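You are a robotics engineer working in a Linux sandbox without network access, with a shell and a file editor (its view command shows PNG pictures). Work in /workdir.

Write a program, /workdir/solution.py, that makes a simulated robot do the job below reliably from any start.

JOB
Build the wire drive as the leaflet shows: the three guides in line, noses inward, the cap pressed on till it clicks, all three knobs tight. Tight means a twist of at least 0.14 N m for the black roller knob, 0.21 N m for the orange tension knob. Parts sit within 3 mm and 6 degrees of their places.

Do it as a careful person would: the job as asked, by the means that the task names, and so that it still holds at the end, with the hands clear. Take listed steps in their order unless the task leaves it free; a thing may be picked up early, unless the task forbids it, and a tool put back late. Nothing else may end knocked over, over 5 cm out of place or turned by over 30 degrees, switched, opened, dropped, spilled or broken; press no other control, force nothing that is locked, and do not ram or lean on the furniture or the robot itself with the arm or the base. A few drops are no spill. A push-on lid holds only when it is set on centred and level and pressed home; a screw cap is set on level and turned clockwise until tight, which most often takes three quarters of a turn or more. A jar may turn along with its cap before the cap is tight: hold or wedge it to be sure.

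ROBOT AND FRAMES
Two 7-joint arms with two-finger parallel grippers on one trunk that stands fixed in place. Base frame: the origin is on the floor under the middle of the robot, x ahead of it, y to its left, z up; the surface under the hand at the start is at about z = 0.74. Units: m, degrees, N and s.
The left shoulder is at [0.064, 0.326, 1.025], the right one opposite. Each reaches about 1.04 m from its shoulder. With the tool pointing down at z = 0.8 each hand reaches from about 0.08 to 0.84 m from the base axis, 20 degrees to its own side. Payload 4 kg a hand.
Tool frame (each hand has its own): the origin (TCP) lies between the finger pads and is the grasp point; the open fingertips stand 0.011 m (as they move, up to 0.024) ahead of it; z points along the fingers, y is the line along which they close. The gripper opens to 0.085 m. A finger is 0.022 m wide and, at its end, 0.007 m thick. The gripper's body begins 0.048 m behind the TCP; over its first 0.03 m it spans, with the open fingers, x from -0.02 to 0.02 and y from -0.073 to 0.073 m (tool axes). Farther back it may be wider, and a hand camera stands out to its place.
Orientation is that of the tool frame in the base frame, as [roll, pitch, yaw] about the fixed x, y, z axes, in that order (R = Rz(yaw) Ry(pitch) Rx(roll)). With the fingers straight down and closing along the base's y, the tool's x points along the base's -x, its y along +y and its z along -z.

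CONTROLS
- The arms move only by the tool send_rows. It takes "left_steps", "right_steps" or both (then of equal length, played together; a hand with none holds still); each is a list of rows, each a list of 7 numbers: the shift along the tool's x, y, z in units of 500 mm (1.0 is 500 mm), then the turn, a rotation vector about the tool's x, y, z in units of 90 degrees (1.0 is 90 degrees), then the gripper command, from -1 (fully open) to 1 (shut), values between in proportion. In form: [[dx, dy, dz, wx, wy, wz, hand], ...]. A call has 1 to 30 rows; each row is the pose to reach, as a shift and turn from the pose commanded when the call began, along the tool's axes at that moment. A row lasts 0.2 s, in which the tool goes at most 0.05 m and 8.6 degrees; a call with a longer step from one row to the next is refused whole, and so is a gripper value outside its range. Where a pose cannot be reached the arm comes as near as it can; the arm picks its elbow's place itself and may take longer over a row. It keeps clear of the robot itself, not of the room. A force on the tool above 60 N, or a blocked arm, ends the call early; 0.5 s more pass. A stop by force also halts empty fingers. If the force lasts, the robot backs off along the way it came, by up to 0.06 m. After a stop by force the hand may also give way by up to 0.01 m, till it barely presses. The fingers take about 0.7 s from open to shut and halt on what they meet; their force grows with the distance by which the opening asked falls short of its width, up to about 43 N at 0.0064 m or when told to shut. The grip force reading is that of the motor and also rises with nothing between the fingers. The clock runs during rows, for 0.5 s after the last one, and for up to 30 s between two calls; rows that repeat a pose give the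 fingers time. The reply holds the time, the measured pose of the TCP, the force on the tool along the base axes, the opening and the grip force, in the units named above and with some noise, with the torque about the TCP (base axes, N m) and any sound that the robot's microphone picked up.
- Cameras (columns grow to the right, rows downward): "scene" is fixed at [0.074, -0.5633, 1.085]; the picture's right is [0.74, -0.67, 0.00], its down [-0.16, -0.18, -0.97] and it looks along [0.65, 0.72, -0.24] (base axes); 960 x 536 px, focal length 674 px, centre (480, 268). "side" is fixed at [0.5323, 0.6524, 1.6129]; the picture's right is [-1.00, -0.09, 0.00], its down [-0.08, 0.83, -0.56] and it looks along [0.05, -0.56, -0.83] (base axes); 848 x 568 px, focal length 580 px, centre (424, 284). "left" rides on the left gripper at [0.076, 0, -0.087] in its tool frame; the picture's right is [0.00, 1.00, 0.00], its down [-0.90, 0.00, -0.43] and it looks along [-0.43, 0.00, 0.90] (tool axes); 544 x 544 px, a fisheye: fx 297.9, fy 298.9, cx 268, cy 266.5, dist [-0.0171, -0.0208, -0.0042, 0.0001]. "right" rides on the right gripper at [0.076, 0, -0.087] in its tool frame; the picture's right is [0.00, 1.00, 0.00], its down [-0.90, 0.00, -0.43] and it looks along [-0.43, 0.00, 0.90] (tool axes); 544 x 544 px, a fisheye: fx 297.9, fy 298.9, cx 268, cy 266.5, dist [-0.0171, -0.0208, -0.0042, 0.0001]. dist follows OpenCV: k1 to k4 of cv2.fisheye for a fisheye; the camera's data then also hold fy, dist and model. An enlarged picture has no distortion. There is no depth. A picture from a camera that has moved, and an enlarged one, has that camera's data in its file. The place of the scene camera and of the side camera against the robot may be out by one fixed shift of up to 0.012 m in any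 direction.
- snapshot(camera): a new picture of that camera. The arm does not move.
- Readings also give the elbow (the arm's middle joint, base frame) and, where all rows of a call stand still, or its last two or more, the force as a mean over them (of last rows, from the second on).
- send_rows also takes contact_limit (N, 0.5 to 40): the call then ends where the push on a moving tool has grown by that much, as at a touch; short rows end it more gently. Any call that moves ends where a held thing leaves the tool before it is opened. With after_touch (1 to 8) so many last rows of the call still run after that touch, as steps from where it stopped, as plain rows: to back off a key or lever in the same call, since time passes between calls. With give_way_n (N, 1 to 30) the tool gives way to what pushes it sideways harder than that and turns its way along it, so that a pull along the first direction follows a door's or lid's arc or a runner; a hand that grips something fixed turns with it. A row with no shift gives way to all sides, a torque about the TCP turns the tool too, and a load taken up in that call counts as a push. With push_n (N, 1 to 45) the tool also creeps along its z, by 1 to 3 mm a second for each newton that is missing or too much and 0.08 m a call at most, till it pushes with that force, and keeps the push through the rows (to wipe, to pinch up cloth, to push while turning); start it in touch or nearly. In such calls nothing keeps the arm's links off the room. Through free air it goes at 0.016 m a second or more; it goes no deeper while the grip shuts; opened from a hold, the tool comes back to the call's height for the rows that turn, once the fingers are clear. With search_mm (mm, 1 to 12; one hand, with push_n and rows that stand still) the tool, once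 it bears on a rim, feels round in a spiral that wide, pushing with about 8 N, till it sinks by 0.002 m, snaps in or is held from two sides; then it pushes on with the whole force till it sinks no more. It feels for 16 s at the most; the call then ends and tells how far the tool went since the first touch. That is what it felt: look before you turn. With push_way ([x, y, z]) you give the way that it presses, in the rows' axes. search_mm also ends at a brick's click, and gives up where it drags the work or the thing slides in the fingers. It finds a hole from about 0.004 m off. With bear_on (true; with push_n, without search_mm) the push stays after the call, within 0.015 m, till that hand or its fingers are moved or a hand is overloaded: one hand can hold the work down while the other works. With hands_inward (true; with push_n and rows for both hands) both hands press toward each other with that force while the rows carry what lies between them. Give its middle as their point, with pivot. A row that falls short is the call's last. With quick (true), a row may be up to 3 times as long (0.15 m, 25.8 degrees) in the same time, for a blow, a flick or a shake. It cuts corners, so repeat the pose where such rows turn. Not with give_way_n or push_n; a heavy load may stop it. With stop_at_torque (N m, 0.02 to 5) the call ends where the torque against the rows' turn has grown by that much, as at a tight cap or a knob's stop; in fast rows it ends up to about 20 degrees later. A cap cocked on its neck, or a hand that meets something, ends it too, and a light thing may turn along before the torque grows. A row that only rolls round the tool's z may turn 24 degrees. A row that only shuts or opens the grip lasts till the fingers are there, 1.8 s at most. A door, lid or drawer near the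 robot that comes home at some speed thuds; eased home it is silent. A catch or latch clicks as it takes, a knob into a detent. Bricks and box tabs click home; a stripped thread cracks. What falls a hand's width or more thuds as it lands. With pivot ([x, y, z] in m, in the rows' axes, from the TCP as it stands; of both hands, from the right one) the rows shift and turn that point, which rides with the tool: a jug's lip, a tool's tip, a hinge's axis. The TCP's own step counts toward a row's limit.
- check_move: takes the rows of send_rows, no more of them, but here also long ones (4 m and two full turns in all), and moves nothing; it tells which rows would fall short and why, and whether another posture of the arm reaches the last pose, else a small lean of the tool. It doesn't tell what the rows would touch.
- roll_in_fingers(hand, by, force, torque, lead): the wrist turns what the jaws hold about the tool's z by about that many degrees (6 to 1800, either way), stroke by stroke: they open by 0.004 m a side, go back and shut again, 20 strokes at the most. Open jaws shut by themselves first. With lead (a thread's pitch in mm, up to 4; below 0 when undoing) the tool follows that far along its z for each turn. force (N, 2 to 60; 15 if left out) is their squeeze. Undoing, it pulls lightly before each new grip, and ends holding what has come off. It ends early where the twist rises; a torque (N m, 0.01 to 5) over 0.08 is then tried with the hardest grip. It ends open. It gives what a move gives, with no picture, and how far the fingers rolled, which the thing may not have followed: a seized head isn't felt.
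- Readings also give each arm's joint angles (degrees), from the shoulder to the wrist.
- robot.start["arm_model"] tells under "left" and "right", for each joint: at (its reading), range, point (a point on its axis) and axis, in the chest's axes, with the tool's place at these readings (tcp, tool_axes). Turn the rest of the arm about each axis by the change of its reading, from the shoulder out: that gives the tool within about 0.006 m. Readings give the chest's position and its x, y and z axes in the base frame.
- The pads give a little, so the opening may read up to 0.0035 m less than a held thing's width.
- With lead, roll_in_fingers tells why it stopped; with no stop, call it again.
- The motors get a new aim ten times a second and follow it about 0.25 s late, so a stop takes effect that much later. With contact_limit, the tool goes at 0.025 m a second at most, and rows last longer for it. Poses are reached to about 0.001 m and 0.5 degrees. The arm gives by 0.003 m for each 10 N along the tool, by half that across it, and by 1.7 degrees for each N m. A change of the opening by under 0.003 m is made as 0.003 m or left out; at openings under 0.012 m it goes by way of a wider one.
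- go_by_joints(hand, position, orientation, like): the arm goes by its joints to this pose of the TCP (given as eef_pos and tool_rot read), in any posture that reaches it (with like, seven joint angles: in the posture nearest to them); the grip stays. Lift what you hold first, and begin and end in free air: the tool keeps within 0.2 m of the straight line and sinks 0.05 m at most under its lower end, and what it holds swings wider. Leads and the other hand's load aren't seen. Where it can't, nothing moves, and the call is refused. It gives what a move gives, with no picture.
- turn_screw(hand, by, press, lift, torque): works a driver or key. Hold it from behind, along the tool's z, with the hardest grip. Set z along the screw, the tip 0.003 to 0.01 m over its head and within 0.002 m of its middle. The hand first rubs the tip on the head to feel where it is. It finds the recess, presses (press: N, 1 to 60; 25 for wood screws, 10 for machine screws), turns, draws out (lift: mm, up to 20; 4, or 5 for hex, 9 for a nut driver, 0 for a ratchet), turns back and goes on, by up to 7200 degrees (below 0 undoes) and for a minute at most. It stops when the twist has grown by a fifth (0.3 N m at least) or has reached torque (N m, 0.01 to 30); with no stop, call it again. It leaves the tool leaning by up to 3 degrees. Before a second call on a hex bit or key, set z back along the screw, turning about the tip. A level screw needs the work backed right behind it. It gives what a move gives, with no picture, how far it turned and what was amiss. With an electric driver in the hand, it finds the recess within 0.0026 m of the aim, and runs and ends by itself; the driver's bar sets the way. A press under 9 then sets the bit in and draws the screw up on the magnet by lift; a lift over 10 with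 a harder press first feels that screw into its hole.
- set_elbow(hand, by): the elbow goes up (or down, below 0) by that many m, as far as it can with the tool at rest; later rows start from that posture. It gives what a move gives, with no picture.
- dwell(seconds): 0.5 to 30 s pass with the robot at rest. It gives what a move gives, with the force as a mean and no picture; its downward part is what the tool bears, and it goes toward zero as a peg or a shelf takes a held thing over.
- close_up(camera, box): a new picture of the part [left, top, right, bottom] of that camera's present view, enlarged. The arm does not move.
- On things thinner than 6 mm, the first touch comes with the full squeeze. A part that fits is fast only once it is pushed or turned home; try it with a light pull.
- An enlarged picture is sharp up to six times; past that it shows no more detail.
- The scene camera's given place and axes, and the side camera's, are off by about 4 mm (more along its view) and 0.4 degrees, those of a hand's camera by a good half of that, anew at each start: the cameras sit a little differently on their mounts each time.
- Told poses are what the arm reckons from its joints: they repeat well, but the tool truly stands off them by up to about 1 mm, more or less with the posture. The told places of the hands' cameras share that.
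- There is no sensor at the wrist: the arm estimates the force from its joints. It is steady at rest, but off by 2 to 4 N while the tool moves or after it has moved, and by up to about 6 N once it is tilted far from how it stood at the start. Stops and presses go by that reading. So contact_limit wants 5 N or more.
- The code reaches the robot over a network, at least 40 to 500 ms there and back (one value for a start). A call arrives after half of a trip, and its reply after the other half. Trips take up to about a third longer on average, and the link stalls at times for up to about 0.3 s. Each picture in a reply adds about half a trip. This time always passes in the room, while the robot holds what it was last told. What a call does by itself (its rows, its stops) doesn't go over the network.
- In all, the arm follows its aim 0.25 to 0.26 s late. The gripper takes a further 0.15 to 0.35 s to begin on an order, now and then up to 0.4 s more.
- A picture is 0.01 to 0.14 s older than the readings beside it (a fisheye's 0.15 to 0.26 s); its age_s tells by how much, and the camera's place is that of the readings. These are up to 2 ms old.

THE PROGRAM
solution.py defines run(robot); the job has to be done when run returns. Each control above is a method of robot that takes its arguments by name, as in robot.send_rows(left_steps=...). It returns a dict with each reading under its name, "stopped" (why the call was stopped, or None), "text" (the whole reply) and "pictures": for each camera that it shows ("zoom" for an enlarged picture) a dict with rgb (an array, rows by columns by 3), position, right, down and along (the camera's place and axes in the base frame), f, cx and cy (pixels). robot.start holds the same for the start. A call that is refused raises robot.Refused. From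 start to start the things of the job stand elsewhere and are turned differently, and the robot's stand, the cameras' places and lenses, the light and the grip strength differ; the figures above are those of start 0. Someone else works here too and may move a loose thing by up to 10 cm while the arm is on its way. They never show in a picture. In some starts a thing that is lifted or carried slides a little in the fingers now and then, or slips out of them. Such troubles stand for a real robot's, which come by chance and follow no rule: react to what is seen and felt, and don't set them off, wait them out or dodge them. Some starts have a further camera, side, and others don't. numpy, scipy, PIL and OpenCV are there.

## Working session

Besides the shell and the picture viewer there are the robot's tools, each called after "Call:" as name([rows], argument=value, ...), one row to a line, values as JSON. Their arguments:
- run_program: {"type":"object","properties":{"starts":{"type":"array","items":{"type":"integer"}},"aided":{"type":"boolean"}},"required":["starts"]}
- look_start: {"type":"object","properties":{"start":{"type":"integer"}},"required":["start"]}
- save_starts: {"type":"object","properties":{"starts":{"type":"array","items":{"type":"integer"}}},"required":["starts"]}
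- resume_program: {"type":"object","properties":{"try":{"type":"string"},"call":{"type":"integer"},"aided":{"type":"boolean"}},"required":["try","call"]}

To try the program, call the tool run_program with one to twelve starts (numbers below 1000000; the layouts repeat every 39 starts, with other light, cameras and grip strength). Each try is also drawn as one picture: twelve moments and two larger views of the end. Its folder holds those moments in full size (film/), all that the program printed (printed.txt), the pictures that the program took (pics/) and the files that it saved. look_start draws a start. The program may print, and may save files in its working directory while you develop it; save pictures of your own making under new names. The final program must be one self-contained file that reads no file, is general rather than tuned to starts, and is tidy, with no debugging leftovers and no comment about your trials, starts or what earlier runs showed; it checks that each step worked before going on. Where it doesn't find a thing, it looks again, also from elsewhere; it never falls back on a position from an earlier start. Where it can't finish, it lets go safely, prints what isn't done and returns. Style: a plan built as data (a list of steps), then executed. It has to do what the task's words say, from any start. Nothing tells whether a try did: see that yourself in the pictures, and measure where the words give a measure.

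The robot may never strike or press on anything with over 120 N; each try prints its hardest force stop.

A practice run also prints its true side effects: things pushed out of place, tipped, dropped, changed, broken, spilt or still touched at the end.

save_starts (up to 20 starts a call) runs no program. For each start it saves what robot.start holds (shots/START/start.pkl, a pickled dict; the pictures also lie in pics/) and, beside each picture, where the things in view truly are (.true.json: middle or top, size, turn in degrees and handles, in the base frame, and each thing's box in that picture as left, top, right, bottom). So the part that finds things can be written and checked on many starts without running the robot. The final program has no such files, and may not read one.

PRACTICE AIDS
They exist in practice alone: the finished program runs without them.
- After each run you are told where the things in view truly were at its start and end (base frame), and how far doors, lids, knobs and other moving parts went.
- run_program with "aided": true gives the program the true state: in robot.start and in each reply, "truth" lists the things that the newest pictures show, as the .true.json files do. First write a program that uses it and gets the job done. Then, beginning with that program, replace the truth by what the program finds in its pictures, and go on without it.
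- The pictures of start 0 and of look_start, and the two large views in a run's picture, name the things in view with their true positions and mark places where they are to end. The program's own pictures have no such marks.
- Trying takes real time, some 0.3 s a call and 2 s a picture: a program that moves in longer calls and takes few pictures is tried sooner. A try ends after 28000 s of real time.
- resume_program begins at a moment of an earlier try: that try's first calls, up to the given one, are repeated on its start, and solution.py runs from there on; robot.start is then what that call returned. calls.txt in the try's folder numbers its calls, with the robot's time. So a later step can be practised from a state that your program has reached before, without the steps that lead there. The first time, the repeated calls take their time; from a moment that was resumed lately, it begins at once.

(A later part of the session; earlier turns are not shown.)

```bash
cd /workdir && cat src/h_job.py
```

```text
# ---------------------------------------------------------------- the job

HOVER = 60.0  # a carried part's foot over the plate
HIGH = 1000.0  # the TCP while the table is looked over
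DETOUR = 6.0  # what it costs to put a part down and take it anew
ATTEMPTS = 8
SURVEY = [(570, 190), (800, 200), (800, 470), (550, 470), (570, -50), (760, -50), (790, -320), (550, -320)]


class Part:
    """A loose part."""

    def __init__(self, kind, pose):
        self.kind, self.pose = kind, pose


Load = namedtuple("Load", "arm kind hold held")  # held: the tool's pose in the part's frame, as seen


class Job:
    def __init__(self, robot):
        self.arms = [Arm(robot, side) for side in ("left", "right")]
        self.active, self.load = self.arms[0], None
        self.base, self.bench, self.parts, self.seated, self.doubts = None, Bench(), [], [], []

    # ---- what is known

    def bodies(self, but=None):
        built = [] if self.base is None else [(BASE, self.base)] + [
            (step.kind.shape, self.base @ step.seat) for step in self.seated if step is not but]
        return built + [(part.kind.shape, part.pose) for part in self.parts if part is not but]

    def loose(self, kind):
        return [part for part in self.parts if part.kind is kind]

    def complete(self):
        return self.base is not None and all(
            len(self.loose(kind)) >= sum(step.kind is kind for step in PLAN[len(self.seated):]) for kind in KINDS)

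    def clear_height(self):
        """The height of the TCP at which an empty hand passes over all."""
        return TABLE + PLATE + 40 + max([38.5] + [step.seat[2, 3] + step.kind.height for step in self.seated])

    def park(self, arm):
        roll = np.clip(arm.wrist_roll(arm.tool), -90, 90)
        arm.travel(arm.upright([330, 1.45 * arm.shoulder[1], HIGH], roll), HIGH)

    def use(self, arm):
        if arm is not self.active:
            self.park(self.active)
        self.active = arm

    # ---- finding things

    def scan(self, spot, roll=0):
        """Looks down on the table from over the spot and takes note of what has come or gone."""
        arm = min(self.arms, key=lambda arm: norm(arm.shoulder[:2] - spot) - 60 * (arm is self.active))
        self.use(arm)
        if self.load is None:
            arm.fingers(OPEN, wait=False)
        tool = arm.upright([*spot, HIGH], roll) @ shift(x=-arm.mount[0, 3])
        arm.travel(arm.drawn_in(tool, 15), self.clear_height())
        overview = Overview(arm.snapshot())
        if self.base is None:
            for fit in (locate_base(overview.view, guess, [], 8, 6) for guess in overview.base_guesses()):
                if fit.score > 0.35:
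                    self.base = level(fit.pose, TABLE + PLATE)
        if self.load is not None:
            return
        self.bench.note(overview, self.base)
        self.parts = [part for part in self.parts if not overview.empty_at(part.pose[:3, 3], part.kind.radius + 4)]
        tried = []
        for blob in overview.blobs(self.base):
            known = [(shape, T) for shape, T in self.bodies() if shape is not BASE]
            if clearance(blob.point[None], known) > 12 and all(norm(blob.point - p) > 12 for p in tried):
                tried.append(blob.point)
                self.identify(arm, blob)

    def identify(self, arm, blob):
        """Takes an enlarged picture of a blob and notes the part that explains it best, if any does."""
        view = arm.look(around(shift(*blob.point), 45 if blob.area > 1500 else 30, -10, 20))
        found = []
        for kind in KINDS:
            mismatch = norm(blob.colour - kind.colour)
            if mismatch < 1.0 and blob.area > 0.6 * kind.radius ** 2:
                rise = (view.eye[2] - TABLE - 0.55 * kind.height) / (view.eye[2] - blob.point[2])
                x, y, _ = view.eye + rise * (blob.point - view.eye) - kind.shape.middle
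                pose, score, count = locate(view, kind, shift(x, y, TABLE), self.bodies(), 13, 180)
                score -= 0.25 * max(0, mismatch - 0.25)
                if score > (0.42 if kind.folds > 20 else 0.58):
                    found.append((count * (score - 0.3), Part(kind, pose)))
        if found:
            part = max(found, key=lambda f: f[0])[1]
            if all(norm(part.pose[:2, 3] - other.pose[:2, 3]) > 14 for other in self.parts):
                self.parts.append(part)

    def lookouts(self, near):
        """Spots to look from, with the wrist's roll: all over the table, round the base, and all over again."""
        def nearest(spots):
            return spots if near is None else sorted(spots, key=lambda spot: norm(near[:2] - spot))

        yield from ((spot, 0) for spot in nearest(SURVEY))
        if self.base is not None:
            ring = apply(self.base, [(150, 0, 0), (0, 130, 0), (-150, 0, 0), (0, -130, 0)])[:, :2]
            yield from ((spot, roll) for roll in (0, 110) for spot in nearest(list(ring)))
        for roll in (100, -100):
            yield from ((spot, roll) for spot in nearest(list(product((420, 680), (560, 300, 40, -220, -440)))))

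    def search(self, found, near=None):
        for spot, roll in self.lookouts(near):
            if found():
                break
            self.scan(spot, roll)
        return found()

    def calibrate(self, arm):
        """Finds how the camera sits on the hand, from views of the base at several rolls of the wrist."""
        self.use(arm)
        arm.fingers(OPEN, wait=False)
        sights, start = [], self.base
        rolls = np.array([-110, 0, 0, 110]) * (1 if arm.wrist_roll(arm.tool) < 0 else -1)
        for roll, rise in zip(rolls, (5, 60, 0, 5)):
            tool = arm.upright([*start[:2, 3], self.clear_height() + rise], roll) @ shift(x=-15)
            arm.travel(arm.drawn_in(tool, 15), self.clear_height())
            view = arm.look(around(start, 75, 0, 20))
            pose, score, _ = locate_base(view, start, [], 12, 3)
            if score < 0.35:
                self.base = None
                raise Trouble("the base is not where it was")
            sights.append((view, inv(view.camera) @ pose))
        sigma = np.array([2.5, 2.5, 2.5, 0.3, 0.3, 0.3, 5, 5, 0.5, 0.01, 0.01, 3])

        def model(x, i):
            return sights[i][0].tool @ nudged(arm.told_mount, x[:6]), nudged(start, x[6:])

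        def misfit(x):
            poses = [model(x, i) for i in range(len(sights))]
            errors = [gap(inv(camera) @ base, seen) for (camera, base), (_, seen) in zip(poses, sights)]
            return np.r_[np.ravel(np.array(errors) / (0.3, 0.3, 0.5, 1, 1, 0.3)), x / sigma]

        x = least_squares(misfit, np.zeros(12)).x
        x = adjust([(view, BASE, []) for view, _ in sights], model, x, sigma, (1.5, 1, 0.7, 0.5))
        arm.mount, self.base = nudged(arm.told_mount, x[:6]), nudged(start, x[6:])

    def survey(self, _):
        """Finds the base and the parts, and calibrates the hand cameras."""
        for arm in self.arms:
            arm.straighten()
        self.park(self.arms[1])
        self.active = self.arms[0]
        for spot in SURVEY:
            self.scan(spot)
        self.search(self.complete)
        if self.base is None:
            raise Trouble("the base is not to be seen")
        for arm in sorted(self.arms, key=lambda arm: arm is not self.active):
            self.calibrate(arm)

    def sight_base(self, arm):
        """Takes the base's pose anew from where the hand is, which cancels the arm's own errors there."""
        others = self.bodies()[1:]
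        if self.load is not None:
            others.append((self.load.kind.shape, arm.tool @ inv(self.load.held)))
        pose, score, _ = locate_base(arm.look(around(self.base, 80, 0, 20)), self.base, others, 3, 0)
        if score < 0.35:
            self.doubts.append(self.base[:3, 3])
            self.base = None
            raise Trouble("the base is not where it was")
        self.base = pose

    # ---- choosing arms and holds

    def route(self, kind, part, targets, screw=False):
        """The best arm and hold to take the part, if one is given, and to put it in one of the target poses."""
        best, obstacles = Route(np.inf), self.bodies(but=part)
        for hold, arm in product(holds(kind), self.arms):
            cost = (abs(hold.tilt) / 4 + 2 * DETOUR * (screw and hold.tilt != 0)
                    + 0.7 * kind.grips.index(hold.grip) + 0.5 * (arm is not self.active))
            take = Stance(0, None)
            if cost < best.cost and isinstance(part, Part):
                take = best_stance(arm, [part.pose @ S @ hold.tool for S in likenesses(kind)],
                                   hold.grip.width + 14, 45, obstacles, self.bench, 12, arm.wrist_roll(arm.tool))
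            if cost + take.cost < best.cost:
                put = best_stance(arm, [T @ hold.tool for T in targets], hold.grip.width + 4,
                                  min(60, TABLE + PLATE + HOVER - targets[0][2, 3]), obstacles, self.bench, 4,
                                  90 if screw else arm.wrist_roll(take.tool if cost_of(take) else arm.tool))
                if cost + take.cost + put.cost < best.cost:
                    best = Route(cost + take.cost + put.cost, arm, hold, take.tool, put.tool)
        return best

    def seats(self, step):
        return [self.base @ step.seat @ S for S in likenesses(step.kind)]

    def free_spot(self, kind):
        """A bare place on the table with room around it, in reach of both arms if there is one."""
        cells = GRID[::5, ::5][self.bench.bare[::5, ::5]]
        points = np.c_[cells, np.full(len(cells), TABLE + 5)]
        room = np.min([shape.distance(apply(inv(T), points)) - 25 * (shape is BASE) for shape, T in self.bodies()]
                      + [self.bench.distance(points) + 10], axis=0) - kind.radius
        reach = np.max([norm(cells - arm.shoulder[:2]) for arm in self.arms], axis=0)
        merit = np.minimum(room, 20) * 4 + np.minimum(room, 50) - np.maximum(reach - 660, 0) / 2 - reach / 50
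        return shift(*cells[merit.argmax()], TABLE)

    # ---- handling

    def take(self, part, route):
        """Takes a close look at the part, grips it and checks the grip."""
        arm, kind, width = route.arm, part.kind, route.hold.grip.width
        self.use(arm)
        arm.fingers(width + 14, wait=False)
        arm.travel(shift(z=42) @ route.take, self.clear_height())
        self.parts.remove(part)
        self.doubts.append(part.pose[:3, 3])
        view = arm.look(around(part.pose, kind.radius + 10, 0, kind.height))
        pose, score, _ = locate(view, kind, part.pose, self.bodies(), 8, 9)
        if score < 0.4:
            raise Trouble("it is not where it was")
        tool = pose @ inv(part.pose) @ route.take
        tool[2, 3] = route.take[2, 3]
        arm.glide(arm.line(shift(z=42) @ tool))
        if arm.move(shift(z=1) @ tool, 5, contact_limit=8):
            raise Trouble("the hand met something on its way down")
        arm.settle(tool)
        arm.fingers(0)
        view = arm.look(around(pose, kind.radius + 5, 0, kind.height))
        guess = level(view.tool @ inv(route.hold.tool), TABLE)
        pose, score, _ = locate(view, kind, guess, self.bodies(), 3, 9)
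        if abs(arm.opening - width) > 2.5 or score < 0.35 or norm(gap(guess, pose)[:2]) > 3:
            raise Trouble("the fingers did not close on it as they should")
        self.load = Load(arm, kind, route.hold, inv(pose) @ view.tool)

    def check_hold(self):
        """Looks how the part sits in the fingers; allows for it having slid along them."""
        arm, kind, hold, held = self.load
        if arm.opening < hold.grip.width - 3:
            raise Trouble("it has left the fingers")
        was = arm.tool @ inv(held)
        view = arm.look(around(was, kind.radius + 5, 0, kind.height))
        was = view.tool @ inv(held)
        turns = np.linspace(-0.4, 0.4, 5) * 360 / kind.folds if kind.folds > 2 else [0]
        now = match(view, kind.shape, [was @ turn(z=a) for a in turns], [], 7, 0.5, ((0, 0, 1), view.tool[:3, 1] / 4))
        now, score, _ = refine(view, kind.shape, now, (0.3, 0.3, 3, 1.5, 1.5, 3), [])
        slide = gap(was, now)
        if score < 0.33 or lean(now) > 4 or abs(slide[2]) > (1.5 if hold.tilt else 6.5):
            raise Trouble("it has slid in the fingers")
        if abs(slide[2]) > 1:
            self.load = self.load._replace(held=shift(z=-slide[2]) @ held)

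    def carry(self, tool):
        """Lifts the held part over all, and brings it to that pose of the tool."""
        self.load.arm.travel(tool, TABLE + PLATE + HOVER + self.load.held[2, 3])

    def let_go(self, rise):
        arm, width = self.load.arm, self.load.hold.grip.width
        self.load = None
        arm.fingers(width + 5)
        arm.glide(arm.line(arm.drawn_in(shift(z=rise) @ arm.tool, 3), 10))

    def set_down(self, tool):
        """Stands the held part on the table."""
        arm, kind, _, held = self.load
        self.carry(shift(z=45) @ tool)
        arm.move(shift(z=-2) @ tool, 4, contact_limit=8)
        if arm.tool[2, 3] > tool[2, 3] + 12:
            self.bench.bare &= norm(GRID - tool[:2, 3]) > 60
            raise Trouble("the free spot is taken")
        self.parts.append(Part(kind, level(arm.tool @ inv(held), TABLE)))
        self.let_go(45)
        self.doubts.clear()

    def relay(self, part, step):
        """Moves a part to a free spot, from which it can be taken as its seat needs."""
        spot = self.free_spot(part.kind) @ turn(z=heading(self.base @ step.seat))
        for angles in ([0], range(0, 360, 15)):
            route = self.route(part.kind, part, [spot @ turn(z=a) for a in angles])
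            if route.cost < DETOUR or len(angles) > 1 and route.cost < np.inf:
                self.take(part, route)
                self.set_down(route.put)
                return

    def insert(self, step, put):
        """Brings the held part over its seat and lowers it there; a knob is started on its thread."""
        arm, kind, hold, _ = self.load
        seat = inv(self.base) @ put @ inv(hold.tool)
        self.carry(shift(z=HOVER - seat[2, 3]) @ put)
        self.sight_base(arm)
        self.check_hold()
        tool = self.base @ seat @ self.load.held
        arm.glide(arm.line(shift(z=step.entry + 8) @ tool))
        arm.settle(shift(z=step.entry + 2) @ tool)
        rest = {"set": 0, "press": 3, "screw": step.entry - 1}[step.action]
        arm.sounds.clear()
        arm.move(shift(z=rest - 2) @ tool, 2, contact_limit=10)
        if arm.tool[2, 3] > tool[2, 3] + rest + 2:
            arm.follow([arm.tool] * 3, push_n=10, search_mm=4, push_way=(-arm.tool[2, :3]).tolist())
            arm.move(shift(z=tool[2, 3] + rest - 2 - arm.tool[2, 3]) @ arm.tool, 2, contact_limit=10)
        self.check_hold()
        if (arm.tool @ inv(self.load.held))[2, 3] > (self.base @ seat)[2, 3] + rest + 2.5:
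            raise Trouble("it does not go on")
        if step.action == "screw":
            self.swing(arm, step, self.leeway(arm, step)[0], True)
        self.let_go(HOVER - seat[2, 3] - rest)

    def check_seat(self, arm, step):
        """Raises unless a picture shows the part in its place."""
        kind, seat = step.kind, self.base @ step.seat @ shift(z=step.entry - 1 if step.action == "screw" else 0)
        view = arm.look(around(seat, kind.radius + 10, 0, kind.height))
        pose, score, _ = locate(view, kind, seat, self.bodies(), 3, 180 if kind.folds > 2 else 8)
        error = gap(seat, pose)
        if score < 0.35 or norm(error[:2]) > 2.8 or kind.folds in (1, 2) and abs(error[5]) > 5:
            self.doubts.append(seat[:3, 3])
            raise Trouble("it is not on its seat")

    def leeway(self, arm, step):
        """How far the hand can swing about a knob's axis, clockwise (below 0) and the other way."""
        axis, limits = (self.base @ step.seat)[:3, 3], []
        points, obstacles = hand_points(step.kind.grips[0].width + 8), self.bodies(but=step)
        for way in (-1, 1):
            angle = 0
            while abs(angle) < 170:
                tool = about(axis, angle + 5 * way) @ arm.tool
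                if (arm.spare_reach(tool) < 5 or way * arm.wrist_roll(tool) > 155
                        or clearance(apply(tool, points), obstacles) < 0.5):
                    break
                angle += 5 * way
            limits.append(angle)
        return limits

    def swing(self, arm, step, angle, gripping):
        """Turns the hand about a knob's axis, following the thread while it grips."""
        axis, start = (self.base @ step.seat)[:3, 3], arm.tool
        angles = np.linspace(0, angle, 31 if gripping else 2 + abs(int(angle)) // 7)[1:]
        poses = [shift(z=gripping * step.pitch * a / 360) @ about(axis, a) @ start for a in angles]
        return arm.follow(poses, stop_at_torque=step.tight + 0.16) if gripping else arm.glide(poses)

    # ---- the stages of a step

    def seat(self, step):
        """Brings a part to its seat, by way of a free spot where one hold will not do well for both ends."""
        kind, screw = step.kind, step.action == "screw"

        def choose():
            routes = [(part, self.route(kind, part, self.seats(step), screw)) for part in self.loose(kind)]
            return min(routes, key=lambda r: r[1].cost)

        if not self.search(lambda: self.loose(kind), self.active.tool[:3, 3]):
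            raise Hopeless("it is not to be seen")
        part, route = choose()
        if route.cost > DETOUR and route.cost > DETOUR + self.route(kind, None, self.seats(step), screw).cost:
            self.relay(part, step)
            part, route = choose()
        if route.cost == np.inf:
            raise Trouble("no hand can bring it to its seat")
        self.take(part, route)
        self.insert(step, route.put)
        self.check_seat(route.arm, step)
        self.seated.append(step)
        self.doubts.clear()

    def reach_for(self, step, kind, opening, rise):
        """Brings a hand over a seated part; gives the route and the tool's pose at the part."""
        route = self.route(kind, step, self.seats(step), step.action == "screw")
        if route.cost == np.inf:
            raise Hopeless("no hand can get at it")
        arm, in_base = route.arm, inv(self.base) @ route.put
        self.use(arm)
        arm.fingers(opening, wait=False)
        arm.travel(shift(z=rise) @ route.put, self.clear_height())
        self.sight_base(arm)
        return route, self.base @ in_base

    def press(self, step):
        """Pushes the cap home with the shut fingers."""
        if any("snap" in sound or "click" in sound for sound in self.active.sounds):
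            return
        route, tool = self.reach_for(step, step.kind._replace(grips=[Grip(0, 0, step.kind.height)]), 0, 35)
        arm = route.arm
        arm.settle(shift(z=6) @ tool)
        arm.sounds.clear()
        pushed = arm.move(shift(z=-14) @ tool, 1, contact_limit=34)
        home = pushed and arm.tool[2, 3] < tool[2, 3]
        arm.glide(arm.line(shift(z=35) @ tool, 10))
        if not (home or any("snap" in sound or "click" in sound for sound in arm.sounds)):
            raise Trouble("it has not clicked")

    def screw(self, step):
        """Turns a knob down till it is tight."""
        width = step.kind.grips[0].width
        route, tool = self.reach_for(step, step.kind, width + 10, 28)
        arm = route.arm
        arm.settle(shift(z=28) @ tool)
        if arm.move(shift(z=step.entry / 2) @ tool, 4, contact_limit=8):
            raise Trouble("the hand met something on its way down")
        turns = 0
        while turns < 3 * step.entry / step.pitch:
            if route.hold.tilt:
                angle, stiff = self.stroke(arm, step, 170)
                turns += angle / 360
                stiff = stiff or turns > step.entry / step.pitch - 1
            else:
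                stiff = arm.call("roll_in_fingers", hand=arm.side, by=1800, lead=step.pitch, torque=step.tight + 0.08)
                turns += max(arm.reply.get("fingers rolled", 0), 180) / 360
                arm.settle(shift(z=max(0, arm.tool[2, 3] - tool[2, 3])) @ shift(*tool[:3, 3])
                           @ turn(z=hand_yaw(arm.tool)) @ DOWN, 0.5)
            if stiff and self.holds_fast(arm, step):
                arm.glide(arm.line(arm.drawn_in(shift(z=25) @ arm.tool, 3), 10))
                return
        raise Trouble("it does not get tight")

    def stroke(self, arm, step, angle):
        """Swings the open hand back, grips the knob and turns it; gives the angle and whether the twist rose."""
        ahead, back = self.leeway(arm, step)
        angle = min(angle, back - ahead)
        if angle > -ahead:
            self.swing(arm, step, angle + ahead, False)
        arm.fingers(0)
        stiff = self.swing(arm, step, -angle, True)
        arm.fingers(step.kind.grips[0].width + 8)
        return angle, stiff

    def holds_fast(self, arm, step):
        """Whether the knob takes well over its twist, or else stays as it is while the hardest grip slips on it."""
        kind, seat = step.kind, self.base @ step.seat

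        def sight():
            view = arm.look(around(seat, kind.radius + 6, 0, kind.height))
            return locate(view, kind, seat, self.bodies(but=step), 6, 180).pose

        before = sight()
        _, stiff = self.stroke(arm, step, 540 / kind.folds)
        after = sight()
        followed = abs(wrap(heading(after) - heading(before), 360 / kind.folds)) > 6
        return (stiff or not followed) and norm(gap(seat, after)[:2]) < 3

    # ---- running the plan

    def recover(self):
        """Frees the hand, and looks where something may have moved or fallen."""
        arm = self.active
        if self.load is not None and self.load.arm.opening < self.load.hold.grip.width - 3:
            self.doubts.insert(0, self.load.arm.tool[:3, 3])
            self.load = None
        if self.load is None:
            arm.fingers(min(OPEN, max(arm.opening + 6, OPEN * (1 - arm.command) / 2)))
        arm.move(arm.drawn_in(shift(z=max(0, self.clear_height() - arm.tool[2, 3])) @ arm.tool, 3), 10)
        if self.base is None and not self.search(lambda: self.base is not None, arm.tool[:3, 3]):
            raise Hopeless("the base is not to be seen")
        if self.load is not None:
            arm, kind, _, held = self.load
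            self.use(arm)
            spot = self.free_spot(kind)
            stance = best_stance(arm, [spot @ turn(z=a) @ held for a in range(0, 360, 15)], self.load.hold.grip.width + 5,
                                 45, self.bodies(), self.bench, 10, arm.wrist_roll(arm.tool))
            if stance.tool is None:
                self.bench.bare &= norm(GRID - spot[:2, 3]) > 60
                raise Trouble("there is no room to put it down")
            self.set_down(stance.tool)
        while self.doubts and not self.complete():
            self.scan(self.doubts.pop(0)[:2])
        self.doubts.clear()

    def persist(self, stage, step):
        """Tries a stage till it has worked."""
        for attempt in range(ATTEMPTS):
            try:
                if attempt:
                    self.recover()
                return stage(step)
            except Trouble as trouble:
                print(f"{step.kind.name if step else 'survey'}: {trouble}")
        raise Hopeless("it has failed too often")

    def withdraw(self):
        """Puts down what is held and takes the hands out of the way."""
        for move in (self.recover if self.load else lambda: None, lambda: self.park(self.active)):
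            try:
                move()
            except (Trouble, Hopeless) as trouble:
                print(f"withdrawing: {trouble}")


def cost_of(stance):
    return stance.tool is not None


def run(robot):
    job, done = Job(robot), 0
    try:
        job.persist(job.survey, None)
        for step in PLAN:
            job.persist(job.seat, step)
            if step.action != "set":
                job.persist(getattr(job, step.action), step)
            done += 1
    except Hopeless as reason:
        print(f"Stopped: {reason}. Not done: {', '.join(step.kind.name for step in PLAN[done:])}.")
    job.withdraw()
    if done == len(PLAN):
        print("The wire drive is built.")
```

```bash
cd /workdir && cat dev/dbg.py dev/lib.py dev/t5.py dev/tile.py; ls dev runs | head -100
```

```text
# ---- development hooks
import pickle, time, json, os, builtins
np.set_printoptions(precision=2, suppress=True, linewidth=200)
_N = [0]; _CALLS = [0]; _T = [0]; _TRUTH = [None]; _LINES = []; _JOB = [None]; _VIEWS = []
def log(*a):
    _LINES.append(f'[{_CALLS[0]} {_T[0]:.0f}s] ' + ' '.join(str(round(x, 2) if isinstance(x, float) else x) for x in a))
def print(*a):
    log('PRINT', *a); builtins.print(f'[{_CALLS[0]}]', *a, flush=True)
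def _draw(v, items, tag):
    im = np.ascontiguousarray((255 * (v.picture['rgb'] / 255.) ** 0.7).astype(np.uint8))
    for shape, T, others in items:
        for u in v.edges(shape, T, others)[1]:
            cv2.circle(im, tuple(np.round(u * 16).astype(int)), 12, (255, 0, 255), -1, cv2.LINE_AA, 4)
    name = f"v{_CALLS[0]:04d}_{tag}"
    cv2.imwrite(name + '.jpg', im[..., ::-1], [cv2.IMWRITE_JPEG_QUALITY, 80])
    return name
import sys
def _who(n=2):
    return sys._getframe(n).f_code.co_name
_locate = locate
_ID = []
def locate(view, kind, guess, others, spread, swing):
    r = _locate(view, kind, guess, others, spread, swing)
    who = _who()
    if who == 'identify':
        _ID.append((view, kind, r, others))
    else:
        log(' ', who, kind.name, float(r[1]), r[2], gap(guess, r[0]), 'depth', float(_X[0][6]), _draw(view, [(kind.shape, r[0], others)], who))
    return r
_locate_base = locate_base
def locate_base(view, guess, others, spread, swing):
    r = _locate_base(view, guess, others, spread, swing)
    log('  base', _who(), float(r[1]), gap(guess, r[0]), _draw(view, [(BASE, r[0], others)], 'base') if r[1] < 0.55 or not swing else '')
    return r
_adjust = adjust
_X = [None]
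def adjust(*a):
    _X[0] = _adjust(*a); return _X[0]
_refine = refine
def refine(view, shape, T, sigma, others, *a):
    r = _refine(view, shape, T, sigma, others, *a)
    if _who() == 'check_hold':
        job = _JOB[0]
        log('  hold-fit', gap(inv(job.load.held), inv(view.tool) @ r.pose), 'depth', float(_X[0][6]), float(r.score), job.load.arm.opening, _draw(view, [(shape, r.pose, others)], 'hold'), _true_in_hand(view))
    return r
def _true_in_hand(view):
    job = _JOB[0]
    for t in _TRUTH[0] or []:
        if t['name'] == job.load.kind.name and norm(np.array(t['centre']) * 1000 - view.tool[:3, 3]) < 45:
            return 'true', apply(inv(view.tool), np.array(t['centre']) * 1000), t['tilt']
    return ''
def _wrap(cls, name, after=None, before=None):
    f = getattr(cls, name)
    def g(self, *a, **k):
        if before: before(self, *a, **k)
        r = f(self, *a, **k)
        if after: after(self, r, *a, **k)
        return r
    g.__name__ = name
    setattr(cls, name, g)
def _ident(self, r, arm, blob):
    best = sorted(_ID, key=lambda x: -x[2][2] * (x[2][1] - 0.3))
    new = len(self.parts) > _N[0]
    log('  identify', blob.point[:2], blob.area, blob.colour, 'NEW ' + self.parts[-1].kind.name if new else 'none', [(x[1].name[-12:], round(float(x[2][1]), 2), x[2][2]) for x in best[:2]],
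        _draw(best[0][0], [(best[0][1].shape, best[0][2][0], best[0][3])], 'id') if best and not new else '')
    _ID.clear()
_wrap(Job, 'identify', _ident, lambda self, *a: _N.__setitem__(0, len(self.parts)))
_wrap(Job, 'scan', lambda self, r, *a: log('SCAN', a, len(self.parts), self.complete()))
_wrap(Job, 'calibrate', lambda self, r, arm: log('CAL', arm.side, gap(arm.told_mount, arm.mount)))
_wrap(Job, 'take', lambda self, r, p, rt: log('  gripped', rt.arm.opening, rt.arm.read('finger_force'), gap(rt.hold.tool, self.load.held), _true_in_hand(rt.arm)) if False else log('  gripped', rt.arm.opening, rt.arm.read('finger_force'), gap(rt.hold.tool, self.load.held), _true_in_hand(type('V', (), dict(tool=rt.arm.tool)))),
      lambda self, p, rt: log('TAKE', p.kind.name, p.pose[:2, 3], float(rt.cost), rt.arm.side, rt.hold.tilt, rt.hold.grip, 'rolls', float(rt.arm.wrist_roll(rt.take)), float(rt.arm.wrist_roll(rt.put))))
_wrap(Job, 'set_down', before=lambda self, t: log('SET DOWN', t[:3, 3]))
_wrap(Job, 'reach_for', lambda self, r, *a: log('REACH', a[0].action, r[0].arm.side, r[0].hold.tilt, float(r[0].cost)))
_wrap(Job, 'stroke', lambda self, r, *a: log('  stroke', r))
_wrap(Job, 'leeway', lambda self, r, *a: log('  leeway', r))
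_wrap(Job, 'recover', before=lambda self: log('RECOVER', self.active.tool[:3, 3], self.active.opening))
def _moved(self, r, goal, pace=20.0, **k):
    if k: log('  move', k, gap(goal, self.tool), self.read('contact_force'), (r or '')[:60])
_wrap(Arm, 'move', _moved)
def _called(self, r, control, **k):
    h = self.reply.get('heard')
    if h or control != 'send_rows' or 'search_mm' in k or (r and 'contact_limit' not in k):
        log('  call', control, 'heard', h, r, {a: b for a, b in self.reply.items() if a in ('fingers rolled', 'strokes')}, self.tool[:3, 3], self.read('joint angles'), self.reply['text'][-200:] if 'search_mm' in k else '')
_wrap(Arm, 'call', _called)
_wrap(Job, '__init__', lambda self, *a: _JOB.__setitem__(0, self))
_LOST = ['', 0]
class _Spy:
    def __init__(s, r): s.r = r; s.start = r.start; s.Refused = r.Refused
    def __getattr__(s, n):
        f = getattr(s.r, n)
        def g(**k):
            out = f(**k); _CALLS[0] += 1; _T[0] = out.get('time_s', _T[0])
            if 'truth' in out: _TRUTH[0] = out.pop('truth')
            if 'left the tool' in str(out.get('stopped')) and _JOB[0].load:
                _LOST[:] = [_JOB[0].load.kind.name, 2]; log('LOST', _LOST[0], _JOB[0].load.arm.tool[:3, 3], len(k.get('left_steps') or k.get('right_steps') or []), 'base', _JOB[0].base[:2, 3])
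            if n == 'snapshot' and _LOST[1] > 0:
                _LOST[1] -= 1
                log('FELL', [(t['name'], np.array(t['centre']) * 1000, t['tilt']) for t in _TRUTH[0] or [] if t['name'] == _LOST[0]])
            return out
        return g
_run = run
def run(robot):
    t = time.time()
    try:
        _run(_Spy(robot))
    finally:
        builtins.print('real', round(time.time() - t), 'cpu', round(time.process_time()))
        open('log.txt', 'w').write('\n'.join(_LINES) + '\n')
import glob, pickle, sys, time, json
exec(''.join(open(f).read() for f in sorted(glob.glob('/workdir/src/*.py'))))
np.set_printoptions(precision=2, suppress=True, linewidth=200)
class Fake:
    def __init__(s, n): s.start = pickle.load(open(f'/workdir/shots/{n}/start.pkl', 'rb'))
TRUTH = pickle.load(open('/workdir/truth0.pkl', 'rb'))
def true_pose(t):
    c = np.array(t['centre']) * 1000; R = turn(z=t['yaw'])
    if 'base' in t['name']: return shift(c[0], c[1], 818) @ R @ shift(y=-2.4)
    off = {'blue inlet guide': (-9.6, 0), 'brass outlet guide': (-9.6, 0), 'red pressure bridge': (0, -16.5)}.get(t['name'], (0, 0))
    return shift(c[0], c[1], 740) @ R @ shift(*off)
def tile(ims, n, path, size=None):
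    if size: ims = [cv2.resize(i, (size, size), interpolation=cv2.INTER_AREA) for i in ims]
    ims = list(ims)
    while len(ims) % n: ims.append(ims[0] * 0)
    cv2.imwrite(path, np.vstack([np.hstack(ims[i:i + n]) for i in range(0, len(ims), n)])[..., ::-1])
exec(open('/workdir/dev/lib.py').read())
for n in map(int, sys.argv[1:]):
    job = Job(Fake(n)); job.bench.room += 100
    job.base = true_pose(TRUTH[n][0])
    job.parts = [Part(next(k for k in KINDS if k.name == t['name']), true_pose(t)) for t in TRUTH[n][1:] if any(k.name == t['name'] for k in KINDS)]
    out = []
    for step in PLAN:
        kind = step.kind
        routes = [(p, job.route(kind, p, job.seats(step), step.action == 'screw')) for p in job.loose(kind)]
        part, r = min(routes, key=lambda r: r[1].cost)
        if r.cost > 5:
            put = job.route(kind, None, job.seats(step), step.action == 'screw')
            spot = shift(480, 0, 740); base = job.base; 
            bodies = job.bodies(but=part)
            tk = min((abs(h.tilt) / 4 + best_stance(a, [part.pose @ S @ h.tool for S in likenesses(kind)], h.grip.width + 14, 45, bodies, job.bench, 12).cost, h.tilt) for h in holds(kind) for a in job.arms)
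            out.append(f'{kind.name[-12:]} {part.pose[:2,3].round()} route {r.cost:.1f} put {put.cost:.1f}/{put.hold and put.hold.tilt} take {tk[0]:.1f}/{tk[1]}')
        job.parts.remove(part); job.seated.append(step)
    print(n, len(TRUTH[n]), out, flush=True)
import sys,cv2,numpy as np,os
out=sys.argv[1];n=int(sys.argv[2]);fs=sys.argv[3:]
if os.path.exists(out): os.remove(out)
W=int(os.environ.get('W',360))
ims=[cv2.imread(f) for f in fs]
h,w=ims[0].shape[:2]; h=h*W//w; w=W
ims=[cv2.resize(i,(w,h),interpolation=cv2.INTER_AREA) for i in ims]
for i,f in zip(ims,fs): cv2.putText(i,'/'.join(x.replace('start','') for x in f.split('/')[1:]),(4,14),0,0.45,(0,255,255),1)
while len(ims)%n: ims.append(ims[0]*0)
cv2.imwrite(out,np.vstack([np.hstack(ims[i:i+n]) for i in range(0,len(ims),n)]))
dev:
aid.py
c1.py
dbg.py
g1.py
g1b.py
g2.py
geo.py
lib.py
t1.py
t1r.py
t2.py
t3.py
t4.py
t5.py
tile.py
x1.py
x2.py
x3.py
x4.py
x5.py
x6.py
xlib.py

runs:
002_start0
004_start0
005_start0
006_start0
007_start0
008_start0
009_start3
010_start3
011_start3
012_start0
012_start1
012_start13
012_start14
012_start17
012_start18
012_start2
012_start4
012_start5
012_start6
012_start8
012_start9
013_start10
013_start3
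013_start5
013_start7
014_start0
014_start1
014_start13
014_start14
014_start17
014_start18
014_start19
014_start2
014_start4
014_start6
014_start8
014_start9
```

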